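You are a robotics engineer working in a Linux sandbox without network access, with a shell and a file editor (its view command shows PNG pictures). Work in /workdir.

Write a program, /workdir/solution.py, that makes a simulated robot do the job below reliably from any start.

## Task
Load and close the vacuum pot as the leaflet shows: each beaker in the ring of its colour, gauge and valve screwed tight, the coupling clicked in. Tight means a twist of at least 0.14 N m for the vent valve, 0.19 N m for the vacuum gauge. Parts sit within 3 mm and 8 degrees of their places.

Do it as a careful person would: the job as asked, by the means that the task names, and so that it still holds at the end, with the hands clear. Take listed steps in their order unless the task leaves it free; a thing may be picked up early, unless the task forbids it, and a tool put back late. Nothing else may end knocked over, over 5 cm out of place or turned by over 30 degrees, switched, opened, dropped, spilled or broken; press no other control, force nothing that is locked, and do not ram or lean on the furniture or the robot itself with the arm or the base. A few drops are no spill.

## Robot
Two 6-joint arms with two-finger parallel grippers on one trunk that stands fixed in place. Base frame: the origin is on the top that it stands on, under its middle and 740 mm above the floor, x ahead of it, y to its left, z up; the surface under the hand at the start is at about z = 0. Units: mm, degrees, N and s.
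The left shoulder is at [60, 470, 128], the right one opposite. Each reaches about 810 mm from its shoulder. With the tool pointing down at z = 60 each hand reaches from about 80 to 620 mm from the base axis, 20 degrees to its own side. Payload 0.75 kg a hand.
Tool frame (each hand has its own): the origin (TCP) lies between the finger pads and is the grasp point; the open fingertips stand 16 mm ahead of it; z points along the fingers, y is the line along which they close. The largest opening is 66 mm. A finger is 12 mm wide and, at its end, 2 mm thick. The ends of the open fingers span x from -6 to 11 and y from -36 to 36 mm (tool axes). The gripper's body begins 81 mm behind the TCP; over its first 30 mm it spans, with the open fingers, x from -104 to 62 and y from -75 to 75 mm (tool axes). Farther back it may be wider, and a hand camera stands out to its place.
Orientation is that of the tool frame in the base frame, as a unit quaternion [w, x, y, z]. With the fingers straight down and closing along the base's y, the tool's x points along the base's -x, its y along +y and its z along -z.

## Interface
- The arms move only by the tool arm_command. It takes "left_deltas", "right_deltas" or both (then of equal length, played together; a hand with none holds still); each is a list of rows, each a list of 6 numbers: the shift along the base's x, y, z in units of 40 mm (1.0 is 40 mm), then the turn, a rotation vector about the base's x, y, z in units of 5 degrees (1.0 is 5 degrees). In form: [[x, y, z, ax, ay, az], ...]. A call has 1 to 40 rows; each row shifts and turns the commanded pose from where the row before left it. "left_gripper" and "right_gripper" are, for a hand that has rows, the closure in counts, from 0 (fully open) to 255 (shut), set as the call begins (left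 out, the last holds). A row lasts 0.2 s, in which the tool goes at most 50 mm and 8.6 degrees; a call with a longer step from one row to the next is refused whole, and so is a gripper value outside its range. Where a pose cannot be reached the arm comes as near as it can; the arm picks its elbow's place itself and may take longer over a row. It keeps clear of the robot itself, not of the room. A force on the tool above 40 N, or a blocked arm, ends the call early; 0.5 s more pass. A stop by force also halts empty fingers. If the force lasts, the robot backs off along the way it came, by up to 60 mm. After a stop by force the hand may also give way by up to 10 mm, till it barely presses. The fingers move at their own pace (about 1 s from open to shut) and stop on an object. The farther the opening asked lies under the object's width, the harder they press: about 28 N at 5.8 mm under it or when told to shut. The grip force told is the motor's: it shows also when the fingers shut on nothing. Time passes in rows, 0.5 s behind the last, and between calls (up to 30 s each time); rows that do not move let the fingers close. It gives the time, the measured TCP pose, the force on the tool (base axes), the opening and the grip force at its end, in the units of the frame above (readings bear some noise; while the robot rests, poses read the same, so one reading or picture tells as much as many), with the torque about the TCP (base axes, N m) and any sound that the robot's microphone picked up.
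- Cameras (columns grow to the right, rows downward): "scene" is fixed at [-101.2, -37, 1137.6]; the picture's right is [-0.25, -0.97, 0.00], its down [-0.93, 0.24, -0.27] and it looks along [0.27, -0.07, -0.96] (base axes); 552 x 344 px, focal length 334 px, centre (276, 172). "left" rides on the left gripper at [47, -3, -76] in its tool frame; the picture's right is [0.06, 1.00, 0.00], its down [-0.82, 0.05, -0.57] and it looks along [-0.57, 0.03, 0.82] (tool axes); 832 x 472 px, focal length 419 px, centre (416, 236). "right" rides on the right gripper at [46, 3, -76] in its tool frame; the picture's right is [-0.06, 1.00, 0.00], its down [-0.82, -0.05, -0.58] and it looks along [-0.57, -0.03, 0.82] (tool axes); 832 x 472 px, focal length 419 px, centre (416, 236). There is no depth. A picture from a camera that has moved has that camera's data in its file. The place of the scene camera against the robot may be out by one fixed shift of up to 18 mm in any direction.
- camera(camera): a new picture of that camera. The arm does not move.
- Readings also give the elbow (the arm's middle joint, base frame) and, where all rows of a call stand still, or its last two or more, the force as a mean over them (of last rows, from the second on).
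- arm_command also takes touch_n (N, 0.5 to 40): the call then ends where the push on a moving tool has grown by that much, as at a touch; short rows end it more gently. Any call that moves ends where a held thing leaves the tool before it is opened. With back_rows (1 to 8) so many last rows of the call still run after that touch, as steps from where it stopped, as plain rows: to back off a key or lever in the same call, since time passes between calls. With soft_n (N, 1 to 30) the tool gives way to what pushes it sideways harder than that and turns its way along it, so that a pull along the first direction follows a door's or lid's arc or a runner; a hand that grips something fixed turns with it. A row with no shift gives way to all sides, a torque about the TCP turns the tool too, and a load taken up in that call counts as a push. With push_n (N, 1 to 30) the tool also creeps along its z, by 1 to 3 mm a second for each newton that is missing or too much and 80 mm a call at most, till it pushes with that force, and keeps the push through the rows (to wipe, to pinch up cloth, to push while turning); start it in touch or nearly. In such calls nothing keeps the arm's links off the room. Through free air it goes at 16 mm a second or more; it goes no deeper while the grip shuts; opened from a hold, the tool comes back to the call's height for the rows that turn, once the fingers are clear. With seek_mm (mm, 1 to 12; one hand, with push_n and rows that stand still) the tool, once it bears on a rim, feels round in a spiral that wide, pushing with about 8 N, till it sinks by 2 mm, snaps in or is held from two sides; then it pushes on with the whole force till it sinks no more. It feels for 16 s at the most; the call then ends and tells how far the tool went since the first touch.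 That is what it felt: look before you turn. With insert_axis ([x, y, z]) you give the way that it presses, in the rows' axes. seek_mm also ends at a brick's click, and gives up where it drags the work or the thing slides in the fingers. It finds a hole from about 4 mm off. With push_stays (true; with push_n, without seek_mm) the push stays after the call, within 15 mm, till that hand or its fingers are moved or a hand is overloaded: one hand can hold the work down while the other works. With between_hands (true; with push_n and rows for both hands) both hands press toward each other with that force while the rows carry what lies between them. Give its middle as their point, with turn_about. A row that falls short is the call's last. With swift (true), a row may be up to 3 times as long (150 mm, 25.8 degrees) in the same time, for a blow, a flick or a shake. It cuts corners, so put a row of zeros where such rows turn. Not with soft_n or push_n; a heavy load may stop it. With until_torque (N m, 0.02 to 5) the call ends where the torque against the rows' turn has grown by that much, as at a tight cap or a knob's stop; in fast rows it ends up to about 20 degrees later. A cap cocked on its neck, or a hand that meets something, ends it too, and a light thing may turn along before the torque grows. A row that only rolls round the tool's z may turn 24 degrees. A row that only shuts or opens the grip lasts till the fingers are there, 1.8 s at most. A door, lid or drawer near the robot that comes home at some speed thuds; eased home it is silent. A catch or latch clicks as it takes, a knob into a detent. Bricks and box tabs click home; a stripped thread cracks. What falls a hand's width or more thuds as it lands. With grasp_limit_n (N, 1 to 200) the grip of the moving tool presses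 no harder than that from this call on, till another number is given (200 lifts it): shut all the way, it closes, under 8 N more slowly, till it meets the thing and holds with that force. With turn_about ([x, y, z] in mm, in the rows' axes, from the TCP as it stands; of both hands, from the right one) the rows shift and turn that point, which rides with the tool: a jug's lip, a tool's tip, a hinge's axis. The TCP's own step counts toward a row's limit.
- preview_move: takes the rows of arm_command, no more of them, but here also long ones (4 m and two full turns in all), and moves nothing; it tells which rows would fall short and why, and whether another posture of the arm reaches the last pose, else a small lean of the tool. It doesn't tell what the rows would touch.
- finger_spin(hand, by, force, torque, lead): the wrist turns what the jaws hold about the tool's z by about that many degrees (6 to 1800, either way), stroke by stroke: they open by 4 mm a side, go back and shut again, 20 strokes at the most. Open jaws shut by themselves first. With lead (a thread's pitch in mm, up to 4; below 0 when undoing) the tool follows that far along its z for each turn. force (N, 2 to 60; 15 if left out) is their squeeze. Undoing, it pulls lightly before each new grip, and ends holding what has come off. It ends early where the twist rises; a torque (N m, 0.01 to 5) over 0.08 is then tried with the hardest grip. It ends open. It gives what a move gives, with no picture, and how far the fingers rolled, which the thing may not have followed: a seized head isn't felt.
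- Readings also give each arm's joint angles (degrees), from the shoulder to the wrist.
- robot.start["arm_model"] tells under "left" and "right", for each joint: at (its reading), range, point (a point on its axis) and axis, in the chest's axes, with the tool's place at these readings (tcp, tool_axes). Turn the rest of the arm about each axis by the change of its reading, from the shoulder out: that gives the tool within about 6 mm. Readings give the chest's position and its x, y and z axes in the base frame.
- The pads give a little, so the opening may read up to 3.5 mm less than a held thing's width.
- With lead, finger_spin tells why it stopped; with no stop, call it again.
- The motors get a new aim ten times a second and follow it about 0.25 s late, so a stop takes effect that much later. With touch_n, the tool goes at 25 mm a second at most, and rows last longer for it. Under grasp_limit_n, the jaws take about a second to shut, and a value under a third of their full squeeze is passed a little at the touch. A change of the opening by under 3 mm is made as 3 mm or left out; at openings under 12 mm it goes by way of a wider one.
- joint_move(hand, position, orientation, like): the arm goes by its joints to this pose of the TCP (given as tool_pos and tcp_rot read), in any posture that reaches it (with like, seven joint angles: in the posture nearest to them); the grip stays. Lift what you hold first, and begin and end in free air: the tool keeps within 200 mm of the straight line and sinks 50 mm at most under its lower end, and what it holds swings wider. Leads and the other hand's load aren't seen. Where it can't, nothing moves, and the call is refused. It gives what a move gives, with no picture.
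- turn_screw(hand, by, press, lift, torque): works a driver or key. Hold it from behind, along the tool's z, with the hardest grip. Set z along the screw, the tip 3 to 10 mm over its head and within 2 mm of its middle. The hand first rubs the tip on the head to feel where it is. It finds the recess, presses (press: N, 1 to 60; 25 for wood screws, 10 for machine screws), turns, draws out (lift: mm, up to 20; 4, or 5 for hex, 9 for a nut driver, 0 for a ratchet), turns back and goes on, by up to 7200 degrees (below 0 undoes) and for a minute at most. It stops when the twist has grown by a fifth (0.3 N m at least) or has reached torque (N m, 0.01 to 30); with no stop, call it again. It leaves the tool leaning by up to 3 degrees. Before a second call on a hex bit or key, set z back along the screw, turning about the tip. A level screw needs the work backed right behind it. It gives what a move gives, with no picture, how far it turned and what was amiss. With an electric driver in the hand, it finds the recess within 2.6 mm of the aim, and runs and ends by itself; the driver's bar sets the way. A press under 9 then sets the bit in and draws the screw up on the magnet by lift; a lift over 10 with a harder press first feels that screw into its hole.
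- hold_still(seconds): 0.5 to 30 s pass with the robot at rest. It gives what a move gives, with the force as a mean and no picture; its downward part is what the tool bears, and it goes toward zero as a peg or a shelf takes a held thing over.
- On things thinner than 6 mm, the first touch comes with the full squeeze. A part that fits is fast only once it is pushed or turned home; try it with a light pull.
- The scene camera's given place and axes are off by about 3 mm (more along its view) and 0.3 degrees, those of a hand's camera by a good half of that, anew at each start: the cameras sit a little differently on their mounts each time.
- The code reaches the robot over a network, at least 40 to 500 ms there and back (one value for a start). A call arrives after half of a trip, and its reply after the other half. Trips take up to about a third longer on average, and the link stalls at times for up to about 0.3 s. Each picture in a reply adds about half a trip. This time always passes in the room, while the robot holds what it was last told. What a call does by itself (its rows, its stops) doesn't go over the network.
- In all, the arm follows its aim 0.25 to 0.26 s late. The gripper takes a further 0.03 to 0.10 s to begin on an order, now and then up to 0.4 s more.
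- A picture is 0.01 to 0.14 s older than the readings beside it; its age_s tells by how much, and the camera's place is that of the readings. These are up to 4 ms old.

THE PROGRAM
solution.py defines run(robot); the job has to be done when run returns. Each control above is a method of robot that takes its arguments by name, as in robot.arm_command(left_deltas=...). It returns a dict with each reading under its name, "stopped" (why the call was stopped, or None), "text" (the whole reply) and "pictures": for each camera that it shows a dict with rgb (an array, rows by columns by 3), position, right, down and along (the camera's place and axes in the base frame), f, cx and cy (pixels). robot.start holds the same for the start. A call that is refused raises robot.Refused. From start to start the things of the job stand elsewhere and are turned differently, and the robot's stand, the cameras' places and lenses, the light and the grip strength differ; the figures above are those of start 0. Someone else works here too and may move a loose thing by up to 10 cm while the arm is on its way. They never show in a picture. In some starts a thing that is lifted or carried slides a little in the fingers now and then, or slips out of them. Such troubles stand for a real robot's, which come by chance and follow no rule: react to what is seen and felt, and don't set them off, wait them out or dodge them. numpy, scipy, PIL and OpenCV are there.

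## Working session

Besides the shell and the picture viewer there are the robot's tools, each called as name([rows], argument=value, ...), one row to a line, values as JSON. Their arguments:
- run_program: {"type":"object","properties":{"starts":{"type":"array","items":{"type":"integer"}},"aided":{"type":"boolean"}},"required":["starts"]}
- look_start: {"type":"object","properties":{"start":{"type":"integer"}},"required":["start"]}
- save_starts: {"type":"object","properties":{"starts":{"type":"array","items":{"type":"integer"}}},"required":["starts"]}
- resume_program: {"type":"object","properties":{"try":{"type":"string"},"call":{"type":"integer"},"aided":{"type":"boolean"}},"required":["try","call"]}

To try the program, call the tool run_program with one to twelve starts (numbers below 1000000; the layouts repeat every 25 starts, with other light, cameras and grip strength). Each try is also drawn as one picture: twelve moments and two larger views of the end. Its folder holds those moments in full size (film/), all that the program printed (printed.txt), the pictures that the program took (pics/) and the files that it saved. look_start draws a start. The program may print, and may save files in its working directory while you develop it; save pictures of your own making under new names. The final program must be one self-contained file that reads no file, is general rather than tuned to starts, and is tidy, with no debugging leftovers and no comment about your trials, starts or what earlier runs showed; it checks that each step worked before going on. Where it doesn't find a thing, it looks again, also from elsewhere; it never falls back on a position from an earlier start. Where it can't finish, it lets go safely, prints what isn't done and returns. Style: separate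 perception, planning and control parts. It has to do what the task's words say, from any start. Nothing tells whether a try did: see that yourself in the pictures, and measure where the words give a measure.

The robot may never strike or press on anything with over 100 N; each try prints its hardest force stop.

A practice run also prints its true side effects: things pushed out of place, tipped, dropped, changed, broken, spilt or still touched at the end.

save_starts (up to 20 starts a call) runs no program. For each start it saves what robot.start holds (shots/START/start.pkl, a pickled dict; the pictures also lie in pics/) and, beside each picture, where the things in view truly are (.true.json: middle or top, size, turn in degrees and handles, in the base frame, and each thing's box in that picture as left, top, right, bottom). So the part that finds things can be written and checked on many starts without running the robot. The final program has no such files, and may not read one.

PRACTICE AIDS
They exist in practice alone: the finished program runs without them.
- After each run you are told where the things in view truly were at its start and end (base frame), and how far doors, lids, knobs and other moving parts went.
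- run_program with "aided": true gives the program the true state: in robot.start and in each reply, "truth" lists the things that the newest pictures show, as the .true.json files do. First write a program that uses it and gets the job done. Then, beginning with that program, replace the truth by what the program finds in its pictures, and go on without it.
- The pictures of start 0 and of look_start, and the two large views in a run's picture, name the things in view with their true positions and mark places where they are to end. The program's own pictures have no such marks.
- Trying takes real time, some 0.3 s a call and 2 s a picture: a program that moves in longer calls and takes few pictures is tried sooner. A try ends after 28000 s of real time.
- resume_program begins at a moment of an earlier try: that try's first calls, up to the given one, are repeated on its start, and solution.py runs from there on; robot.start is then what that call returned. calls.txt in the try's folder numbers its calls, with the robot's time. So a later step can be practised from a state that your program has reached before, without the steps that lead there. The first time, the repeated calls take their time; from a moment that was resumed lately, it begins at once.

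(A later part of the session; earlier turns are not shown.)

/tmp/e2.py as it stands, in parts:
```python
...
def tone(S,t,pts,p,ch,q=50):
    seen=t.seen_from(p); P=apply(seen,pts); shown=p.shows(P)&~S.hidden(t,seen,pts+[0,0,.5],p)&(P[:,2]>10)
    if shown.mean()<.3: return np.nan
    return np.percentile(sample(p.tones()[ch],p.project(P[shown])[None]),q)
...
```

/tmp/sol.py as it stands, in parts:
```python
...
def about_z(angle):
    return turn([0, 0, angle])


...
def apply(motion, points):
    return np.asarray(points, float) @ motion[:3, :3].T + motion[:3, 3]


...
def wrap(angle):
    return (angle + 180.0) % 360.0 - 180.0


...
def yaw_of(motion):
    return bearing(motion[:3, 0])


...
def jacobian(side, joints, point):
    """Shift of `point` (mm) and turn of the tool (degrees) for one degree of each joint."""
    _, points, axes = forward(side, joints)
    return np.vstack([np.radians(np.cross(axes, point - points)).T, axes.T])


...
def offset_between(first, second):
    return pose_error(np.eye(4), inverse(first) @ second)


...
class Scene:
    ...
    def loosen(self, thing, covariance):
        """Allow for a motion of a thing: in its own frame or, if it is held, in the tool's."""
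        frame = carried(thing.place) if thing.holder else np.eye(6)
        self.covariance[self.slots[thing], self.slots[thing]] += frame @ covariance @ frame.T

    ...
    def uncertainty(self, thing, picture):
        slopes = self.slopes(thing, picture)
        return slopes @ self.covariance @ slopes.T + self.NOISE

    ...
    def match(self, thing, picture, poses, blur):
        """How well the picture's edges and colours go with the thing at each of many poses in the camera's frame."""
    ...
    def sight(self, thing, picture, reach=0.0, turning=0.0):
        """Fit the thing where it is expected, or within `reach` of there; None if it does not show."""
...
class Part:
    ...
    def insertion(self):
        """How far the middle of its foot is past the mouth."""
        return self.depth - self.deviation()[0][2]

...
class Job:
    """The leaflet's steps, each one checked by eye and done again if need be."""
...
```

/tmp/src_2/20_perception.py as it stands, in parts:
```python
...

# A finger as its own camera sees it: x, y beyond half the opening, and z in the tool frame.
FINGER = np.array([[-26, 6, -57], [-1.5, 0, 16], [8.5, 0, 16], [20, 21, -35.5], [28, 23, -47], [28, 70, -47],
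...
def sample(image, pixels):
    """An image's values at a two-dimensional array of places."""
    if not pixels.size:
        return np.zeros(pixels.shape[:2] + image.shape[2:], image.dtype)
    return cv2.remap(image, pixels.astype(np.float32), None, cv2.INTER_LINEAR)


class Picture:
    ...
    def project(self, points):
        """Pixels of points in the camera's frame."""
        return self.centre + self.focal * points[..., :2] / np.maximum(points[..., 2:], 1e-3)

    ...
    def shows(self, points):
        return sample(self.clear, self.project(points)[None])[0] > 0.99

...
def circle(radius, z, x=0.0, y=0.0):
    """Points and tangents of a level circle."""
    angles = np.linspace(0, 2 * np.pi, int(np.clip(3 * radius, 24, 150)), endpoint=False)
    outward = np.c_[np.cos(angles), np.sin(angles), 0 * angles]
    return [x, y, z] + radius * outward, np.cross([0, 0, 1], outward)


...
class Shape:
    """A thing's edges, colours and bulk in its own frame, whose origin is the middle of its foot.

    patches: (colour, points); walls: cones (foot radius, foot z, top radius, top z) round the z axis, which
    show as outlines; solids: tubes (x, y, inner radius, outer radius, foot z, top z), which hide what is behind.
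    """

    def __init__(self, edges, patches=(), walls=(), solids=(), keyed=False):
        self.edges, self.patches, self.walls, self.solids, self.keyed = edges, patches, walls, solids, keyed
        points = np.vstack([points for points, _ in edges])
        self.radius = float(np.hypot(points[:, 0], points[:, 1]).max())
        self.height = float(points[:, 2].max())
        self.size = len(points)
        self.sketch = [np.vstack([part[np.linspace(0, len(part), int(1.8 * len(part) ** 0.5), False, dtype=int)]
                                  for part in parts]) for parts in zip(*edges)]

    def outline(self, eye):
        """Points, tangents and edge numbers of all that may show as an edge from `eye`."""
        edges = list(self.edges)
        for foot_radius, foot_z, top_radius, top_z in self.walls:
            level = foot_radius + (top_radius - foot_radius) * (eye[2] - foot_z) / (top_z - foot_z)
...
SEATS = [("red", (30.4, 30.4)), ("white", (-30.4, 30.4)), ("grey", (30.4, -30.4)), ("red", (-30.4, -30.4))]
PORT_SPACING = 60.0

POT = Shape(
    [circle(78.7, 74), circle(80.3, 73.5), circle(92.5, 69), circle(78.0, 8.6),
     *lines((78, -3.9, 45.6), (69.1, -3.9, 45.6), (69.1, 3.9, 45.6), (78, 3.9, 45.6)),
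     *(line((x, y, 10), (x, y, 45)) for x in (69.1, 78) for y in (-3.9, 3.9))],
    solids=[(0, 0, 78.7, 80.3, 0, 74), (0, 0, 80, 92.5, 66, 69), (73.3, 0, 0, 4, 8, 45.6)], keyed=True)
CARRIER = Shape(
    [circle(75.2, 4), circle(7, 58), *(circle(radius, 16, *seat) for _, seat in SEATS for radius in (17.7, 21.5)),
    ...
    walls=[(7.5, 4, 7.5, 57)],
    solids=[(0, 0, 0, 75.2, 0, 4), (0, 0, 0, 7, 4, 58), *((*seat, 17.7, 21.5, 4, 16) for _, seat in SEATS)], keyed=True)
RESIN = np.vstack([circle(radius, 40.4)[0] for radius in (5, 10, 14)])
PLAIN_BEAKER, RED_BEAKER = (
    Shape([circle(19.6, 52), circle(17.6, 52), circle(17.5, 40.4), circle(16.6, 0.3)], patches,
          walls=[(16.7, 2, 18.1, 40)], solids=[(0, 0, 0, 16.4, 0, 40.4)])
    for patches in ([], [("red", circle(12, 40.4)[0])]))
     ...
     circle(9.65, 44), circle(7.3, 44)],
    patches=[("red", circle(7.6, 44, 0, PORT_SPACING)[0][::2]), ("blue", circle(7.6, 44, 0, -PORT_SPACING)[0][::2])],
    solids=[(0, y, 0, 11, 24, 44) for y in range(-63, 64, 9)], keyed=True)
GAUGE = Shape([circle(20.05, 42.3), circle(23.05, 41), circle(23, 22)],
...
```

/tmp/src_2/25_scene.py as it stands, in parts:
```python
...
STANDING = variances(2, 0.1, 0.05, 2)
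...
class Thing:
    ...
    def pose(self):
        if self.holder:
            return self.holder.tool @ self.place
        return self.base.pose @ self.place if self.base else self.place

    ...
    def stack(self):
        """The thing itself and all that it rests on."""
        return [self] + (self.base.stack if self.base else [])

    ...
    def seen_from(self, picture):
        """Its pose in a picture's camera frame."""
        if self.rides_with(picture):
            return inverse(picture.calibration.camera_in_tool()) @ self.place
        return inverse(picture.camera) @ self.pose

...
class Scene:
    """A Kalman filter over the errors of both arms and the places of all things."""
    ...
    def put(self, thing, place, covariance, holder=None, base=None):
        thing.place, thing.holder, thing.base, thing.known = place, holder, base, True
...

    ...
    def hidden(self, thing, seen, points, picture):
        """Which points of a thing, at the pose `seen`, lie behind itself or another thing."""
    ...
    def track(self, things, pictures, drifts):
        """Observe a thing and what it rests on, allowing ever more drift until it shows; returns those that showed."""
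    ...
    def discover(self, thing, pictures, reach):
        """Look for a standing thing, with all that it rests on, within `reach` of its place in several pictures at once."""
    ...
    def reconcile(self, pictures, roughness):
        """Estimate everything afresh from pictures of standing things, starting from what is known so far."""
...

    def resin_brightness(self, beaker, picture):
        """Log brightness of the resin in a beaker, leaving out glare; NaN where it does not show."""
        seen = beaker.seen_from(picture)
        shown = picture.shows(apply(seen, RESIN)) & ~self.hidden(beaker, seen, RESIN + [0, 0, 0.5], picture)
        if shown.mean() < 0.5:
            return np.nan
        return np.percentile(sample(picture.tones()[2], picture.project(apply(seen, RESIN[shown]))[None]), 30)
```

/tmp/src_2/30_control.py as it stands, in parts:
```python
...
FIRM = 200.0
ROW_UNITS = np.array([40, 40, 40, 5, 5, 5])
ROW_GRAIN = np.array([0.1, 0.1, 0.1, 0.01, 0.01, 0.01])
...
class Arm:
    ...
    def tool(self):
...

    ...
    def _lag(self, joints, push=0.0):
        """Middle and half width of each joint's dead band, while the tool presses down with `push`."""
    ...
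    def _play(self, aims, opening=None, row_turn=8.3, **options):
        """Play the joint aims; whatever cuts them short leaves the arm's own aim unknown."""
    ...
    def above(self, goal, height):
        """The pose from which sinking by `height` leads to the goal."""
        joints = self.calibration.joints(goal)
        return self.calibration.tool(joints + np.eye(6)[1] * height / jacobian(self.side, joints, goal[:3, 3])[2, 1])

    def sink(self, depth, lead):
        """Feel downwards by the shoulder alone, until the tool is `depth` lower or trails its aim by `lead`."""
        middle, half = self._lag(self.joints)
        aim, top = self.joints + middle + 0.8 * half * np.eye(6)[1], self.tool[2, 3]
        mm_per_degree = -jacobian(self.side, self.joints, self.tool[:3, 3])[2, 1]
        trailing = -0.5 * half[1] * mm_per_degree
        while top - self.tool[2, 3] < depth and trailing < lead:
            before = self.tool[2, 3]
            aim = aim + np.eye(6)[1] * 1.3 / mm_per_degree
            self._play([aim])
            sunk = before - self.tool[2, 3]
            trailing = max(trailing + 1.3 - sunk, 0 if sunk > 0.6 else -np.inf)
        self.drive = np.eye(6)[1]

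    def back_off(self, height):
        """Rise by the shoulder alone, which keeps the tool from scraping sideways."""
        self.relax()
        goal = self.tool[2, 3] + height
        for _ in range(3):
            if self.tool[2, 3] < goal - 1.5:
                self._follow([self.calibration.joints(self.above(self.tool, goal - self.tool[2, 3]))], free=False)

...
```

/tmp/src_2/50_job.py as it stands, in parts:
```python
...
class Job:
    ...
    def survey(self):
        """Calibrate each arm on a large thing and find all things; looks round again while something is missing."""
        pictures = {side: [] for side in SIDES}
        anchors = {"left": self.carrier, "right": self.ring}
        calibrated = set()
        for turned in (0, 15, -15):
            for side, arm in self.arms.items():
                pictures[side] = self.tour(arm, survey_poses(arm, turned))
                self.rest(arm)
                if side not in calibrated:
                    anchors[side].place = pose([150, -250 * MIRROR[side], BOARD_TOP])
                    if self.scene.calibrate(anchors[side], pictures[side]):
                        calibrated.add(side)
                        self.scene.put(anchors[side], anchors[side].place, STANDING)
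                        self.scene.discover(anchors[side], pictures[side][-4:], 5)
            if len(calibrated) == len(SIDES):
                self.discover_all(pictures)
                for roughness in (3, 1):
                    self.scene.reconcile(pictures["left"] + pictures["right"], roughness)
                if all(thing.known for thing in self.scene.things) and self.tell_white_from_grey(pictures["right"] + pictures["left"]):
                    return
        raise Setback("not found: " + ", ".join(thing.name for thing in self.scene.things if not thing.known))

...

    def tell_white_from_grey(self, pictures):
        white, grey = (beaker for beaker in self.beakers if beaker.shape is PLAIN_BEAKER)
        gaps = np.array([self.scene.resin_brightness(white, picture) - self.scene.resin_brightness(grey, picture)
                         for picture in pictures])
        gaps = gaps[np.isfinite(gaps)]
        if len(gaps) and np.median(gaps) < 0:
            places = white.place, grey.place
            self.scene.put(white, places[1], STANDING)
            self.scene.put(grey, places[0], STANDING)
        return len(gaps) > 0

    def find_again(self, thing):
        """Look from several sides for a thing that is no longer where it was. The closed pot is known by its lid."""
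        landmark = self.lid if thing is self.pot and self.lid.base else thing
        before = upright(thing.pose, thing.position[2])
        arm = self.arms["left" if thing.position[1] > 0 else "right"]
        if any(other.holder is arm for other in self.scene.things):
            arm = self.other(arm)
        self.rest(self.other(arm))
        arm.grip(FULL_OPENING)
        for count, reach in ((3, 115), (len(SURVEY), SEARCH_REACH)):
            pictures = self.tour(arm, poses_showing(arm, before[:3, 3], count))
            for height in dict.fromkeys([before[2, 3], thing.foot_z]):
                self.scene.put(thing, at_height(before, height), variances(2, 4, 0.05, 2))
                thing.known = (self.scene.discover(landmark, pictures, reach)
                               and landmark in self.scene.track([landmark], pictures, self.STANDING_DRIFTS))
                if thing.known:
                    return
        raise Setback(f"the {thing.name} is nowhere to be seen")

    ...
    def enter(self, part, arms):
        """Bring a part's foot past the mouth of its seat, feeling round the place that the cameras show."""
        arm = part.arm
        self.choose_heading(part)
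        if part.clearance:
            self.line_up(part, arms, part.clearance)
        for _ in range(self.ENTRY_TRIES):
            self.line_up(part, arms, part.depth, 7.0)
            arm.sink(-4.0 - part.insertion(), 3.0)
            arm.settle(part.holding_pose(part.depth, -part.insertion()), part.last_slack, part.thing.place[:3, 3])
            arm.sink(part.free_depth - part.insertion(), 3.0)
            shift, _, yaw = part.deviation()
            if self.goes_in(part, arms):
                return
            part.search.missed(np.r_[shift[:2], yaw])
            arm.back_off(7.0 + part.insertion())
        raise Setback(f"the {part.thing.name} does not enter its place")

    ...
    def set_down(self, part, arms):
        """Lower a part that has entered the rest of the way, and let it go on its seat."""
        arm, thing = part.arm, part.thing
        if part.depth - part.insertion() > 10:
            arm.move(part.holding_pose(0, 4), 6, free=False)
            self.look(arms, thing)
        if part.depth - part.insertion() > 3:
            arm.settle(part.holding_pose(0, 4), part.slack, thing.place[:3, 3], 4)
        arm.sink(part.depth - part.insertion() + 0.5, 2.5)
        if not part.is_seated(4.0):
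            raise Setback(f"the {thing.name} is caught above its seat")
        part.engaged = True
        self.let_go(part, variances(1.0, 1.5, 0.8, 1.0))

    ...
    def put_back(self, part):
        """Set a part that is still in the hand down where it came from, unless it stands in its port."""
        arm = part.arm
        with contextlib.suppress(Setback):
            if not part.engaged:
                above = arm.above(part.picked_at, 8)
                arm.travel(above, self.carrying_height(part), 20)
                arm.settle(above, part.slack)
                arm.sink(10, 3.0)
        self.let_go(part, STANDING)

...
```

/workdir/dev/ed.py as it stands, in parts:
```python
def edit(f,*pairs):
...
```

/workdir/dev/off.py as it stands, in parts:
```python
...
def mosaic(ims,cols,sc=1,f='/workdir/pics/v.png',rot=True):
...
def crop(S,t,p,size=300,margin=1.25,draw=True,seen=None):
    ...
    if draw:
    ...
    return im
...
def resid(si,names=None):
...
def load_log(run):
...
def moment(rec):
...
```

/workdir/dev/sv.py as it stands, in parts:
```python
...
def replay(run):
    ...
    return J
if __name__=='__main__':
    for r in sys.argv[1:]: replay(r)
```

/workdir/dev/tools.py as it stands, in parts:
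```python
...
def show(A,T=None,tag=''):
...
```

View /workdir/pics/v.png

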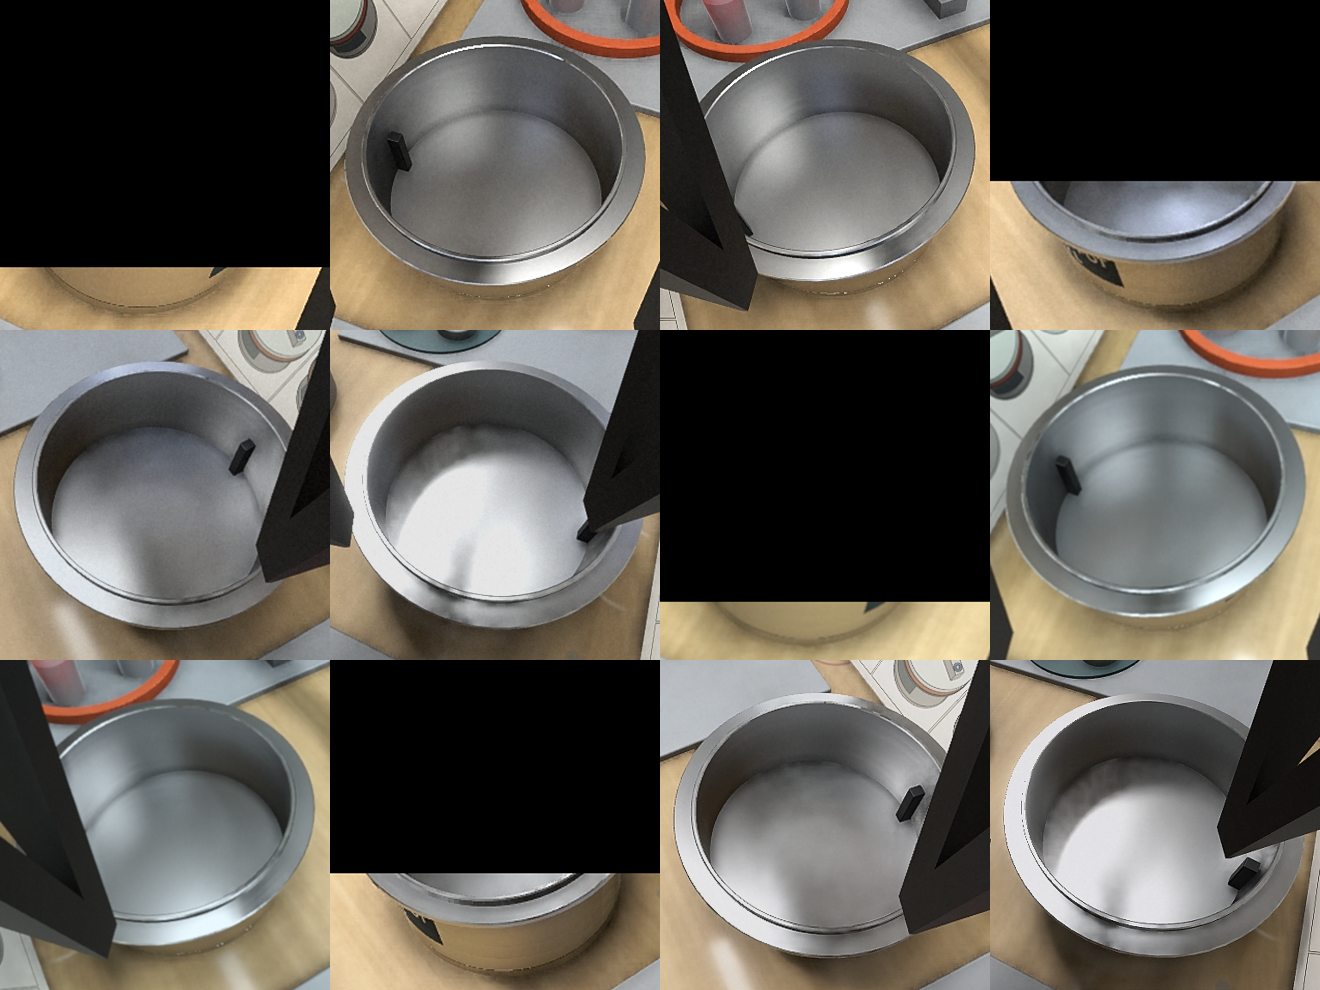

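```bash
cd /workdir; export OMP_NUM_THREADS=1 OPENBLAS_NUM_THREADS=1; cat > /tmp/ed1.py <<'E'
exec(open('/workdir/dev/ed.py').read())
edit('src/20_perception.py',
'''# A finger as its own camera''','''REDNESS, BRIGHTNESS = 0, 2

# A finger as its own camera''',
'''    show as outlines; solids: tubes (x, y, inner radius, outer radius, foot z, top z), which hide what is behind.
    """

    def __init__(self, edges, patches=(), walls=(), solids=(), keyed=False):
        self.edges, self.patches, self.walls, self.solids, self.keyed = edges, patches, walls, solids, keyed
''','''    show as outlines; solids: tubes (x, y, inner radius, outer radius, foot z, top z), which hide what is behind.
    A thing that is not round has a key: (the turns that leave its edges much alike, a colour channel,
    points where that channel is high, points where it is low).
    """

    def __init__(self, edges, patches=(), walls=(), solids=(), key=None):
        self.edges, self.patches, self.walls, self.solids, self.key = edges, patches, walls, solids, key
        self.keyed = key is not None
''',
'''PORT_SPACING = 60.0
''','''PORT_SPACING = 60.0
RIB = np.vstack([circle(3.9, z, 73.3)[0] for z in (25, 35, 44)])
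PORTS = [circle(7.6, 44, 0, y)[0] for y in (PORT_SPACING, -PORT_SPACING)]
''',
'''(73.3, 0, 0, 4, 8, 45.6)], keyed=True)''','''(73.3, 0, 0, 4, 8, 45.6)],
    key=(range(0, 360, 3), BRIGHTNESS, np.vstack([RIB @ about_z(12), RIB @ about_z(-12)]), RIB))''',
'''for _, seat in SEATS)], keyed=True)''','''for _, seat in SEATS)],
    key=((0, 180), BRIGHTNESS, *(circle(19.6, 16, *seat)[0] for _, seat in SEATS[1:3])))''',
'''    patches=[("red", circle(7.6, 44, 0, PORT_SPACING)[0][::2]), ("blue", circle(7.6, 44, 0, -PORT_SPACING)[0][::2])],
    solids=[(0, y, 0, 11, 24, 44) for y in range(-63, 64, 9)], keyed=True)''',
'''    patches=[("red", PORTS[0][::2]), ("blue", PORTS[1][::2])],
    solids=[(0, y, 0, 11, 24, 44) for y in range(-63, 64, 9)], key=((0, 180), REDNESS, *PORTS))''')
edit('src/25_scene.py',
('    def resin_brightness',''),'''    def tone(self, thing, points, picture, channel):
        """A channel of the picture at points of a thing, leaving out glare; NaN where they do not show."""
        seen = thing.seen_from(picture)
        shown = picture.shows(apply(seen, points))
        if shown.any():
            shown &= ~self.hidden(thing, seen, points + [0, 0, 0.5], picture)
        if shown.mean() < 0.3:
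            return np.nan
        return np.percentile(sample(channel, picture.project(apply(seen, points[shown]))[None]), 30)

    def orient(self, thing, pictures):
        """Turn a thing that is not round, with all that it rests on, to where its key shows best."""
        turns, number, high, low = thing.shape.key
        bottom, contrasts = thing.stack[-1], np.zeros(len(turns))
        places = [bottom.place @ pose([0, 0, 0], about_z(angle)) for angle in turns]
        for picture in pictures:
            channel = picture.tones()[number]
            for index, bottom.place in enumerate(places):
                contrast = self.tone(thing, high, picture, channel) - self.tone(thing, low, picture, channel)
                contrasts[index] += np.nan_to_num(contrast)
        best = np.argmax(contrasts)
        self.contrasts = contrasts
        self.put(bottom, places[best if abs(wrap(turns[best])) > 5 else 0], STANDING)
''')
edit('src/50_job.py',
'''                for roughness in (3, 1):
                    self.scene.reconcile(pictures["left"] + pictures["right"], roughness)
                if all(thing.known for thing in self.scene.things) and self.tell_white_from_grey(pictures["right"] + pictures["left"]):
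                    return
''','''                if self.take_stock(pictures["left"] + pictures["right"]):
                    return
''',
('    def tell_white_from_grey','    def find_again'),'''    def take_stock(self, pictures):
        """Refine all places together and settle what looks alike; returns whether everything is known."""
        self.scene.reconcile(pictures, 3)
        for thing in self.scene.things:
            if thing.known and thing.shape.keyed:
                self.scene.orient(thing, pictures)
        self.scene.reconcile(pictures, 1)
        return all(thing.known for thing in self.scene.things) and self.tell_white_from_grey(pictures)

    def tell_white_from_grey(self, pictures):
        white, grey = (beaker for beaker in self.beakers if beaker.shape is PLAIN_BEAKER)
        tones = np.array([[self.scene.tone(beaker, RESIN, picture, picture.tones()[BRIGHTNESS]) for beaker in (white, grey)]
                          for picture in pictures])
        gaps = np.diff(tones[np.isfinite(tones).all(axis=1)])
        if len(gaps) and np.median(gaps) > 0:
            places = white.place, grey.place
            self.scene.put(white, places[1], STANDING)
            self.scene.put(grey, places[0], STANDING)
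        return len(gaps) > 0

''',
'''                thing.known = (self.scene.discover(landmark, pictures, reach)
                               and landmark in self.scene.track([landmark], pictures, self.STANDING_DRIFTS))
                if thing.known:
                    return
''','''                if self.scene.discover(landmark, pictures, reach):
                    if landmark.shape.keyed:
                        self.scene.orient(landmark, pictures)
                    if self.scene.track([landmark], pictures, self.STANDING_DRIFTS):
                        return
                thing.known = False
''')
E
python /tmp/ed1.py; cat > /tmp/e4.py <<'E'
exec(open('/workdir/dev/sv.py').read().split("if __name__")[0])
old=Scene.orient
def orient(S,t,P):
    t0=time.process_time(); old(S,t,P); c=S.contrasts
    print('  ',t.name,'%.1fs'%(time.process_time()-t0),'yaw %.0f'%yaw_of(t.pose),c if len(c)==2 else (np.argmax(c)*3,round(c.max(),2),round(c[5:-4].max(),2)))
Scene.orient=orient
for r in sys.argv[1:]: replay(r)
E
(python /tmp/e4.py 048_start120 048_start122 048_start124 043_start117 044_start118 > /tmp/o1 &  python /tmp/e4.py 048_start119 048_start123 048_start125 044_start121 043_start114> /tmp/o2; wait); cat /tmp/o1 /tmp/o2
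```

```text
   pot 5.8s yaw 4 (np.int64(0), np.float64(2.17), np.float64(0.21))
   carrier 0.2s yaw 3 [ 2.18 -2.18]
   lid 0.1s yaw 3 [ 4.09 -4.09]
048_start120 cpu 26 rss 534 [2.2 2.4 0.8 0.3 0.1 0.7 0.4 3.3 0.7 0.7 0.9]
   pot 5.9s yaw -2 (np.int64(0), np.float64(4.59), np.float64(0.23))
   carrier 0.2s yaw -0 [-1.24  1.24]
   lid 0.1s yaw -0 [ 5.57 -5.57]
048_start122 cpu 23 rss 535 [0.2 0.4 0.2 0.1 0.1 0.2 0.  0.1 0.2 0.1 0.2]
   pot 5.3s yaw -6 (np.int64(357), np.float64(3.07), np.float64(0.15))
   carrier 0.2s yaw 1 [ 2. -2.]
   lid 0.1s yaw 1 [ 4.24 -4.24]
048_start124 cpu 24 rss 559 [2.6 5.5 1.1 0.9 0.2 1.2 0.5 6.9 1.6 1.8 1.9]
   pot 5.3s yaw -2 (np.int64(0), np.float64(1.99), np.float64(0.29))
   carrier 0.2s yaw 0 [ 3.28 -3.28]
   lid 0.1s yaw 0 [ 4.93 -4.93]
043_start117 cpu 23 rss 559 [0.7 0.7 0.2 0.6 0.4 0.4 0.4 0.7 0.7 0.1 0. ]
   pot 5.9s yaw -5 (np.int64(0), np.float64(4.38), np.float64(0.15))
   carrier 0.2s yaw -0 [ 2.07 -2.07]
   lid 0.1s yaw -0 [ 4.27 -4.27]
044_start118 cpu 25 rss 574 [1.5 2.  0.5 0.4 0.1 0.5 0.3 2.6 0.7 0.7 1. ]
   pot 5.9s yaw -2 (np.int64(0), np.float64(4.63), np.float64(0.14))
   carrier 0.2s yaw -1 [ 2.48 -2.48]
   lid 0.1s yaw -1 [ 5.68 -5.68]
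048_start119 cpu 27 rss 534 [1.1 2.9 0.8 0.6 0.2 0.4 0.4 3.8 1.3 1.3 1.5]
   pot 5.7s yaw 6 (np.int64(0), np.float64(2.3), np.float64(0.26))
   carrier 0.2s yaw -0 [ 2.83 -2.83]
   lid 0.1s yaw -0 [ 5.01 -5.01]
048_start123 cpu 24 rss 537 [0.2 0.7 0.4 0.2 0.2 0.2 0.2 0.7 0.3 0.4 0.4]
   pot 6.5s yaw -2 (np.int64(0), np.float64(4.47), np.float64(0.24))
   carrier 0.2s yaw -1 [ 3.2 -3.2]
   lid 0.1s yaw -1 [ 4.19 -4.19]
048_start125 cpu 25 rss 552 [3.5 6.6 1.  0.9 0.1 1.3 0.6 8.5 2.1 2.3 2.5]
   pot 6.3s yaw -3 (np.int64(0), np.float64(4.31), np.float64(0.15))
   carrier 0.2s yaw -1 [ 2.56 -2.56]
   lid 0.1s yaw -1 [ 5.69 -5.69]
044_start121 cpu 24 rss 580 [1.4 1.9 0.4 0.5 0.1 0.6 0.5 3.1 0.9 0.8 1.1]
   pot 6.7s yaw -0 (np.int64(0), np.float64(4.22), np.float64(0.17))
   carrier 0.2s yaw 1 [ 2.36 -2.36]
   lid 0.2s yaw 1 [ 4.7 -4.7]
043_start114 cpu 26 rss 589 [0.3 1.3 0.5 0.  0.2 0.1 0.1 1.3 0.3 0.5 0.4]
```

```bash
cd /workdir; export OMP_NUM_THREADS=1 OPENBLAS_NUM_THREADS=1; cat > /tmp/ed1.py <<'E'
exec(open('/workdir/dev/ed.py').read())
edit('src/25_scene.py','''        self.contrasts = contrasts
''','')
edit('src/30_control.py',('    def sink(','    def back_off'),'''    def sink(self, depth):
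        """Feel downwards by the shoulder alone, until the tool is `depth` lower or bears on something."""
        middle, half = self._lag(self.joints)
        aim, top = self.joints + middle + 0.8 * half * SHOULDER, self.tool[2, 3]
        step = -1.3 / jacobian(self.side, self.joints, self.tool[:3, 3])[2, 1]
        while top - self.tool[2, 3] < depth and (aim - self.joints - middle)[1] < 1.85 * half[1]:
            aim = aim + step * SHOULDER
            self._play([aim])
        self.drive = SHOULDER.copy()

''',
'joints + np.eye(6)[1] * height','joints + SHOULDER * height',
'''ROW_UNITS =''','''SHOULDER = np.eye(6)[1]
ROW_UNITS =''')
edit('src/50_job.py','arm.sink(-4.0 - part.insertion(), 3.0)','arm.sink(-4.0 - part.insertion())',
'arm.sink(part.free_depth - part.insertion(), 3.0)','arm.sink(part.free_depth - part.insertion())',
' + 0.5, 2.5)',' + 0.5)','arm.sink(10, 3.0)','arm.sink(10)')
E
python /tmp/ed1.py; dev/tr.sh 048_start119 | awk '$1>=1641 && $1<=1690' | cut -c1-170;  dev/tr.sh 048_start120 | awk '$1>=1005 && $1<=1040' | grep "obs hose" | cut -c1-170; dev/tr.sh 048_start124 | awk '$1>=1430 && $1<=1470' | grep "obs hose" | cut -c1-170
```

```text
1641 1562 obs vent valve r #1641 sup .82 n91 s1 [190.4 30 102.4] tilt .3 T [1.5 -3.1 -.4] y0 t0 z102
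1641 1562 obs lid r #1641 sup .72 n247 s6 [187.5 -29.7 68.3] tilt .0 T [1.5 -3.3 -.3] y-0 t0 z68
1641 1562 obs pot r #1641 NONE [187.8 -26.7 .2] tilt .1 T [2.2 -5.2 -.2] y-0 t0 z0
1641 1562 PLACED vent valve [0 -.2 0] .0 .0
1641 1562 CHECKPOINT 1641 fit hose coupling
1641 1562 PICK hose coupling real 1688 
1643 1564 grip [66] r [187.4 29.8 179.6] h-7 f[0 0 -1] tw0.01 w65.5
1644 1565 move r [186.5 28.3 197.2] h-7 f[-6 -21 -8] tw0.00 w65.5 e [-.9 -1.4 2.2]
1645 1570 move r [31 -332.9 196.1] h92 f[0 10 4] tw-.03 w65.5 e [-.9 -.6 1.1]
1646 1572 move r [32.5 -332.4 144.9] h92 f[-1 -0 6] tw-.01 w65.5 e [0.6 -.1 1.3]
1648 1572 obs hose coupling r #1648 sup .92 n107 s1 [33 -336.2 11] tilt .0 T [2 -4.8 -0] y0 t0 z11
1650 1574 move r [32.8 -330.6 88.8] h92 f[1 0 5] tw-.02 w65.5 e [0.6 1.6 .2]
1652 1575 obs hose coupling r #1652 sup .90 n105 s3 [33 -336.1 11.1] tilt .0 T [2 -4.9 -.1] y0 t0 z11
1653 1576 grip [32] r [32.9 -330.7 88.8] h92 f[-0 -1 -3] tw0.01 w31.6
1654 1578 settle r [32 -330.9 89.3] h92 f[0 11 -1] tw0.01 w31.6 e [-.2 1.3 .7 -.4 -.1 .6]
1655 1580 move r [31.4 -332.8 44.1] h92 f[-2 1 7] tw0.01 w31.6 e [-.8 -.6 .6]
1657 1580 obs hose coupling r #1657 sup .80 n102 s4 [33 -336.3 11.1] tilt .0 T [2 -4.7 -.1] y0 t0 z11
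1659 1583 settle r [31.7 -332.4 44.1] h92 f[-1 -2 4] tw0.09 w31.6 e [-.5 -0 .5 -.2 .3 .5]
1660 1584 grip [0 200] r [31.9 -332.9 44.3] h92 f[-1 2 0] tw-.03 w16.4
1661 1586 move r [31.6 -333 74.8] h92 f[-1 2 -8] tw-.05 w16.4 e [-.3 -.2 .5]
1661 1586 CHECKPOINT 1661 enter hose coupling
1661 1586 ENTER hose coupling real 1702 
1661 1586 LINE_UP hose coupling real 1702 ((14.0, 7.0), array([0., 0., 0]))
1662 1588 move r [31.5 -334.5 199.6] h92 f[0 2 -8] tw0.00 w16.4 e [-.1 -1.5 -.2]
1663 1593 move r [184.3 -86.8 201.6] h82 f[-5 -16 -6] tw-.05 w16.4 e [-.1 -.4 1.8]
1665 1594 obs hose coupling H r #1665 sup .68 n81 s30 [184.3 -86 169.3] tilt 7.6 T [1.1 -3.5 -.6] y0 t1 z169
1665 1594 obs lid r #1665 sup .65 n233 s1 [187.9 -29.6 68.3] tilt .0 T [1.1 -3.4 -.3] y-0 t0 z68
1665 1594 obs pot r #1665 sup .64 n187 s6 [188.1 -27.8 .2] tilt .1 T [1.9 -4.1 -.2] y-0 t0 z0
1666 1596 move r [185.3 -87.4 154] h82 f[2 1 6] tw0.02 w16.4 e [-.1 -.9 1.4]
1668 1597 obs hose coupling H r #1668 NONE [184.9 -90.4 120.5] tilt 1.1 T [1.2 -4.1 -.5] y0 t5 z120
1668 1597 obs hose coupling H r #1668 NONE [184.9 -90.4 120.5] tilt 1.1 T [1.2 -4.1 -.5] y0 t5 z120
1668 1597 obs hose coupling H r #1668 sup .63 n78 s0 [184.9 -90.4 120.6] tilt 1.0 T [1.2 -4.2 -.6] y0 t5 z120
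1668 1597 obs lid r #1668 sup .45 n115 s59 [187.9 -29.6 68.3] tilt .0 T [1 -3.4 -.3] y-0 t0 z68
1668 1597 obs pot r #1668 sup .64 n120 s1 [188.2 -27.9 .2] tilt .1 T [1.8 -4 -.2] y-0 t0 z0
1668 1597 obs lid r #1668 NONE [188 -29.7 68.3] tilt .0 T [1 -3.3 -.3] y-0 t0 z68
1674 1603 sink [4.3 3] r [184.4 -88.1 149.1] h82 f[-2 -7 -1] tw-.03 w16.4
1678 1607 settle r [185.5 -86.6 148] h82 f[1 4 -4] tw0.00 w16.4 e [0.1 -.2 -1 -.1 -.1 0]
1685 1613 sink [6.4 3] r [185.3 -86.5 144.6] h82 f[-4 -13 1] tw0.03 w16.4
1685 1613 MISSED hose coupling [-.3 -.5 13.1] .5 -.0 ins .9 grip [2.8 -.2 1.9] 21.7
1688 1616 back_off [7.9] r [185.2 -87.7 152.6] h82 f[3 9 -2] tw0.01 w16.4
1688 1616 LINE_UP hose coupling real 1733 ((14.0, 7.0), array([0.4, .7, 0]))
1690 1617 obs hose coupling H r #1690 sup .70 n80 s3 [184.9 -91.2 120.1] tilt .6 T [1.2 -3.5 -1.1] y0 t6 z119
1690 1617 obs lid r #1690 sup .46 n111 s43 [188 -29.7 68.3] tilt .0 T [1 -3.3 -.3] y-0 t0 z68
1690 1617 obs pot r #1690 sup .67 n116 s2 [188.2 -28.2 .2] tilt .1 T [1.8 -3.7 -.2] y-0 t0 z0
1690 1617 obs lid r #1690 sup .66 n116 s2 [188 -29.8 68.3] tilt .0 T [1 -3.2 -.3] y0 t0 z68
1006 1388 obs hose coupling r #1006 sup .76 n102 s5 [42.1 -343.9 11.1] tilt .0 T [-7.2 3.9 -.1] y0 t0 z11
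1013 1403 obs hose coupling H r #1013 sup .68 n69 s6 [223.6 -91.2 167.3] tilt .5 T [-5.4 3.2 .2] y0 t1 z167
1016 1407 obs hose coupling H r #1016 sup .78 n68 s1 [223.8 -89.5 121.1] tilt 1.3 T [-5.5 3 -.6] y0 t2 z121
1036 1429 obs hose coupling H r #1036 sup .73 n67 s0 [224.6 -90.1 107.8] tilt .8 T [-5.4 2.7 .2] y0 t1 z108
1434 1965 obs hose coupling r #1434 sup .84 n103 s10 [36.7 -339.3 11.1] tilt .0 T [-1.7 -.7 -.1] y0 t0 z11
1441 1980 obs hose coupling H r #1441 sup .87 n54 s9 [210 -81.9 169.9] tilt .8 T [2.1 -2.7 -.4] y0 t1 z169
1444 1985 obs hose coupling H r #1444 sup .87 n55 s-1 [211.1 -82.3 121.8] tilt .8 T [2 -2.4 -1.3] y0 t1 z121
1466 2011 obs hose coupling H r #1466 sup .87 n54 s1 [212 -82.3 109.2] tilt 1.3 T [1.2 -3.3 -.7] y0 t1 z108
```

```bash
cd /workdir; export OMP_NUM_THREADS=1 OPENBLAS_NUM_THREADS=1; cat > /tmp/e5.py <<'E'
exec(open('/workdir/dev/off.py').read())
ims=[]
for run,ns in (('048_start119',(1665,1668)),('048_start120',(1016,)),('048_start124',(1444,))):
    L=load_log(run)
    for n in ns:
        S,T,p=moment(L[n]); t=T['coupling']
        ims.append(crop(S,t,p,330,1.2,draw=False)); ims.append(crop(S,t,p,330,1.2,draw=True))
mosaic(ims,4)
E
python /tmp/e5.py
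```

```text
(no output)
```

View /workdir/pics/v.png

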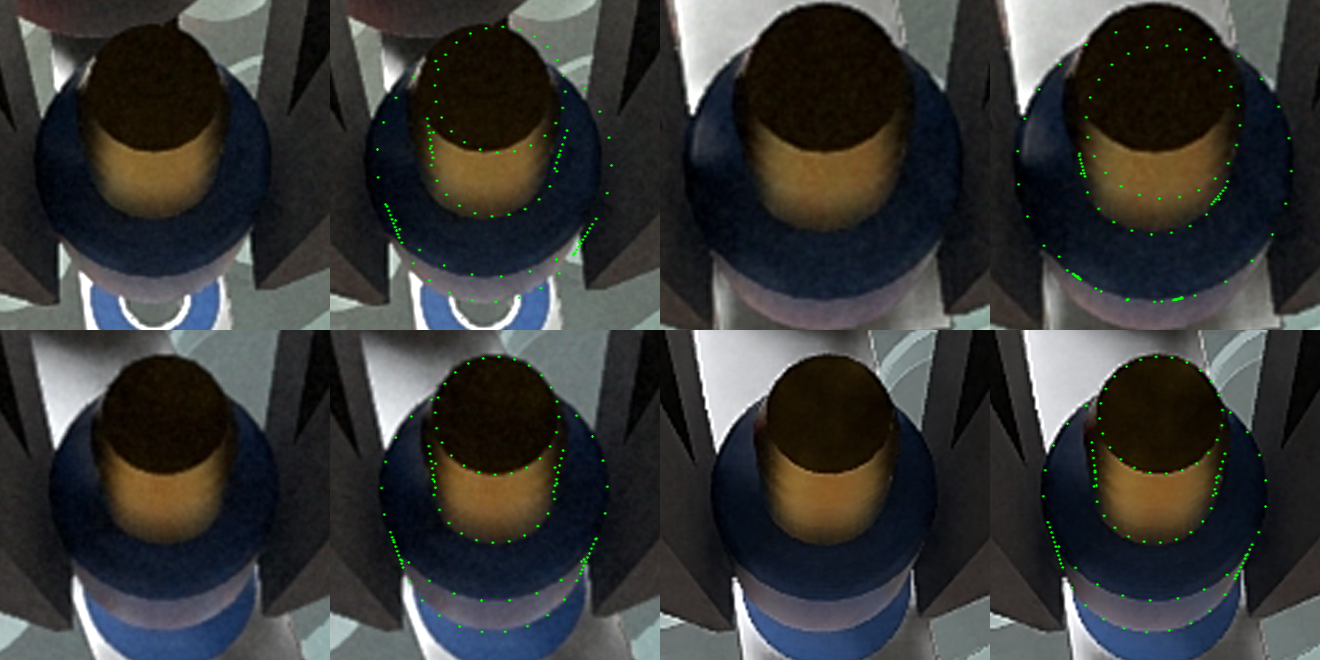

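```bash
cd /workdir; export OMP_NUM_THREADS=1 OPENBLAS_NUM_THREADS=1; cat > /tmp/e6.py <<'E'
exec(open('/workdir/dev/off.py').read())
old=Scene.fit
def fit(S,t,p,seen,prior,w):
    f=old(S,t,p,seen,prior,w); d=offset_between(t.seen_from(p),f.seen); U=S.uncertainty(t,p)
    print('   start',offset_between(t.seen_from(p),seen)[:5],w,'sup %.2f n%d'%(f.support,f.count),d[:5],'maha %.0f'%(d@np.linalg.solve(U,d)),'match %.2f'%S.match(t,p,f.seen[None],1.0)[0]); return f
Scene.fit=fit
for run,n in (('048_start119',1665),('048_start120',1013),('048_start124',1441)):
    L=load_log(run); S,T,p=moment(L[n]); t=T['coupling']; S.loosen(t,Job.HELD_DRIFTS[0])
    print(run,np.sqrt(np.diag(S.uncertainty(t,p)))); f=S.sight(t,p); print(resid(f))
E
python /tmp/e6.py
```

```text
048_start119 [0.61 0.81 0.55 1.24 0.58 0.33]
   start [0. 0. 0. 0. 0.] 3.5 sup 0.64 n66 [-0.61 -0.47  0.08 -0.27 -0.38] maha 3 match 0.49
   start [0. 0. 0. 0. 0.] 7.0 sup 0.71 n66 [-0.67 -0.44  0.14 -0.22 -0.3 ] maha 3 match 0.49
   start [-2.11  4.1  -0.34  7.52  2.08] 3.5 sup 0.46 n79 [-2.15  4.32 -0.14  7.71  2.28] maha 43 match 0.51
   start [-2.11  4.1  -0.34  7.52  2.08] 7.0 sup 0.47 n79 [-2.2   4.41 -0.18  7.85  2.37] maha 44 match 0.51
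   start [-0.49  0.18 -0.71  0.33 -0.67] 3.5 sup 0.74 n66 [-0.53 -0.39 -0.52 -0.37 -0.54] maha 5 match 0.49
   start [-0.49  0.18 -0.71  0.33 -0.67] 7.0 sup 0.76 n66 [-0.51 -0.39 -0.52 -0.36 -0.56] maha 5 match 0.49
   start [-0.6  -0.08 -0.21  0.18 -0.46] 3.5 sup 0.67 n66 [-0.54 -0.38 -0.01 -0.19 -0.47] maha 3 match 0.50
   start [-0.6  -0.08 -0.21  0.18 -0.46] 7.0 sup 0.68 n66 [-0.54 -0.37  0.   -0.19 -0.46] maha 3 match 0.49
   start [-1.2   0.3  -1.    0.37  0.28] 3.5 sup 0.68 n66 [-0.68 -0.47 -0.63 -0.48 -0.36] maha 8 match 0.48
   start [-1.2   0.3  -1.    0.37  0.28] 7.0 sup 0.68 n66 [-0.71 -0.47 -0.66 -0.5  -0.34] maha 8 match 0.48
   start [-0.53 -0.16 -0.16  0.09 -0.55] 3.5 sup 0.68 n66 [-0.54 -0.37  0.02 -0.17 -0.47] maha 4 match 0.50
   start [-0.53 -0.16 -0.16  0.09 -0.55] 7.0 sup 0.68 n66 [-0.56 -0.38  0.05 -0.17 -0.45] maha 4 match 0.50
   start [-0.98  0.07  0.79  0.7   0.16] 3.5 sup 0.71 n65 [-0.57 -0.42  0.96  0.06 -0.34] maha 7 match 0.49
   start [-0.98  0.07  0.79  0.7   0.16] 7.0 sup 0.71 n65 [-0.57 -0.42  0.93  0.05 -0.35] maha 7 match 0.49
   start [-0.67 -0.24  0.48  0.2  -0.19] 3.5 sup 0.68 n65 [-0.56 -0.39  0.65 -0.   -0.4 ] maha 6 match 0.50
   start [-0.67 -0.24  0.48  0.2  -0.19] 7.0 sup 0.68 n65 [-0.56 -0.39  0.65 -0.   -0.4 ] maha 6 match 0.50
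   start [-0.8  -0.05  0.07  0.27 -0.14] 3.5 sup 0.66 n65 [-0.61 -0.38  0.29 -0.1  -0.37] maha 4 match 0.50
   start [-0.8  -0.05  0.07  0.27 -0.14] 7.0 sup 0.66 n65 [-0.61 -0.38  0.29 -0.11 -0.37] maha 4 match 0.50
0:21/24 -0.08~0.04 1:14/14 -0.15~0.18 2:7/7 -0.11~0.06 3:6/7 -0.00~0.06 4:5/7 +0.24~0.22 5:4/7 -0.10~0.19
048_start120 [0.62 0.78 0.55 1.21 0.64 0.33]
   start [0. 0. 0. 0. 0.] 3.5 sup 0.67 n67 [-0.81  0.31  0.08 -0.71 -0.1 ] maha 6 match 0.49
   start [0. 0. 0. 0. 0.] 7.0 sup 0.66 n67 [-0.97  0.37  0.17 -0.66  0.02] maha 6 match 0.49
   start [ 0.4   2.94 -1.02  5.05 -2.22] 3.5 sup 0.35 n80 [ 0.04  1.67 -1.17  3.35 -1.55] maha 16 match 0.35
   start [ 0.4   2.94 -1.02  5.05 -2.22] 7.0 sup 0.47 n80 [ 0.99  4.42 -0.91  6.02 -2.78] maha 41 match 0.45
   start [-0.25  1.16  0.42  0.37 -0.74] 3.5 sup 0.66 n68 [-0.78  0.58  0.5  -0.33 -0.25] maha 7 match 0.49
   start [-0.25  1.16  0.42  0.37 -0.74] 7.0 sup 0.66 n68 [-0.78  0.59  0.51 -0.31 -0.26] maha 7 match 0.49
   start [ 0.39  3.88 -0.8   5.62 -2.4 ] 3.5 sup 0.53 n79 [ 0.94  4.6  -0.56  6.27 -2.77] maha 37 match 0.45
   start [ 0.39  3.88 -0.8   5.62 -2.4 ] 7.0 sup 0.52 n79 [ 0.97  4.65 -0.63  6.37 -2.8 ] maha 39 match 0.46
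   start [-0.8   1.32  0.73  0.63 -0.2 ] 3.5 sup 0.64 n67 [-0.94  0.56  0.8  -0.26 -0.12] maha 10 match 0.49
   start [-0.8   1.32  0.73  0.63 -0.2 ] 7.0 sup 0.63 n67 [-0.93  0.61  0.84 -0.19 -0.13] maha 10 match 0.49
   start [-0.62  1.69 -0.16  0.81 -0.22] 3.5 sup 0.62 n68 [-1.02  0.56 -0.04 -0.5   0.12] maha 10 match 0.49
   start [-0.62  1.69 -0.16  0.81 -0.22] 7.0 sup 0.66 n68 [-0.98  0.55 -0.06 -0.51  0.08] maha 10 match 0.49
   start [-0.41  1.62  0.69  0.92 -0.6 ] 3.5 sup 0.59 n68 [-0.94  0.63  0.88 -0.16 -0.15] maha 8 match 0.49
   start [-0.41  1.62  0.69  0.92 -0.6 ] 7.0 sup 0.59 n68 [-0.96  0.56  0.85 -0.24 -0.11] maha 8 match 0.49
   start [-0.98  1.29  0.78  0.65 -0.01] 3.5 sup 0.64 n67 [-1.04  0.79  1.    0.05 -0.05] maha 10 match 0.51
   start [-0.98  1.29  0.78  0.65 -0.01] 7.0 sup 0.64 n67 [-1.    0.77  1.    0.03 -0.09] maha 10 match 0.51
   start [-0.98  1.04  0.65  0.31 -0.01] 3.5 sup 0.63 n67 [-0.94  0.6   0.77 -0.23 -0.11] maha 11 match 0.49
   start [-0.98  1.04  0.65  0.31 -0.01] 7.0 sup 0.63 n67 [-0.94  0.55  0.73 -0.29 -0.11] maha 11 match 0.49
0:21/24 -0.03~0.11 1:12/14 -0.10~0.24 2:6/8 -0.01~0.03 3:4/7 +0.18~0.09 4:5/7 -0.19~0.20 5:7/7 -0.33~0.16
048_start124 [0.57 0.82 0.55 1.32 0.36 0.33]
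   start [0. 0. 0. 0. 0.] 3.5 sup 0.70 n54 [-0.81 -0.2   0.07 -0.87 -0.47] maha 7 match 0.54
   start [0. 0. 0. 0. 0.] 7.0 sup 0.78 n54 [-1.15  0.23  0.62 -0.22 -0.16] maha 7 match 0.54
   start [-1.64  1.32  0.3   0.91  0.36] 3.5 sup 0.72 n54 [-1.24  0.23  0.66 -0.19 -0.05] maha 9 match 0.54
   start [-1.64  1.32  0.3   0.91  0.36] 7.0 sup 0.74 n54 [-1.21  0.24  0.66 -0.18 -0.07] maha 9 match 0.55
   start [-1.21  1.37  0.52  0.97 -0.16] 3.5 sup 0.81 n54 [-1.12  0.24  0.94 -0.08 -0.21] maha 9 match 0.55
   start [-1.21  1.37  0.52  0.97 -0.16] 7.0 sup 0.80 n54 [-1.12  0.25  0.94 -0.08 -0.2 ] maha 9 match 0.55
   start [-0.39  1.02  0.44  0.56 -1.06] 3.5 sup 0.80 n54 [-0.78  0.23  0.69 -0.19 -0.56] maha 12 match 0.56
   start [-0.39  1.02  0.44  0.56 -1.06] 7.0 sup 0.81 n54 [-0.85  0.25  0.71 -0.15 -0.49] maha 12 match 0.56
   start [-1.49  1.27  1.16  1.14  0.16] 3.5 sup 0.85 n54 [-1.22  0.22  1.42  0.07 -0.12] maha 13 match 0.54
   start [-1.49  1.27  1.16  1.14  0.16] 7.0 sup 0.85 n54 [-1.22  0.21  1.42  0.06 -0.12] maha 13 match 0.54
   start [-0.96  0.76  1.04  0.48 -0.42] 3.5 sup 0.83 n54 [-1.05  0.22  1.38  0.06 -0.31] maha 17 match 0.54
   start [-0.96  0.76  1.04  0.48 -0.42] 7.0 sup 0.83 n54 [-1.05  0.22  1.38  0.06 -0.31] maha 17 match 0.54
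   start [-1.25  0.94  0.02  0.37 -0.04] 3.5 sup 0.72 n54 [-1.18  0.29  0.42 -0.22 -0.1 ] maha 7 match 0.55
   start [-1.25  0.94  0.02  0.37 -0.04] 7.0 sup 0.72 n54 [-1.17  0.27  0.42 -0.23 -0.11] maha 7 match 0.55
   start [-0.99  0.93 -0.19  0.24 -0.33] 3.5 sup 0.81 n54 [-1.1   0.26  0.37 -0.27 -0.2 ] maha 7 match 0.55
   start [-0.99  0.93 -0.19  0.24 -0.33] 7.0 sup 0.81 n54 [-1.11  0.26  0.37 -0.26 -0.19] maha 7 match 0.55
   start [-1.49  1.43  0.52  1.07  0.15] 3.5 sup 0.80 n54 [-1.23  0.25  0.89 -0.09 -0.08] maha 9 match 0.54
   start [-1.49  1.43  0.52  1.07  0.15] 7.0 sup 0.80 n54 [-1.23  0.25  0.89 -0.08 -0.08] maha 9 match 0.54
0:22/22 -0.02~0.04 1:9/11 -0.12~0.10 2:7/7 +0.01~0.02 3:3/7 +0.16~0.09 5:7/7 +0.29~0.02
```

```bash
cd /workdir; export OMP_NUM_THREADS=1 OPENBLAS_NUM_THREADS=1; cat > /tmp/e5.py <<'E'
exec(open('/workdir/dev/off.py').read())
ims=[]
for run,ns in (('048_start124',(1429,1434,1441,1494)),('048_start120',(1001,1067))):
    L=load_log(run); K=np.array(list(L))
    for n in ns:
        n=K[np.argmin(abs(K-n))]
        S,T,p=moment(L[n]); t=T['coupling']
        im=crop(S,t,p,440,1.15,draw=False); ims.append((255*(im/255.)**.55).astype(np.uint8))
mosaic(ims,3)
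E
python /tmp/e5.py
```

```text
(no output)
```

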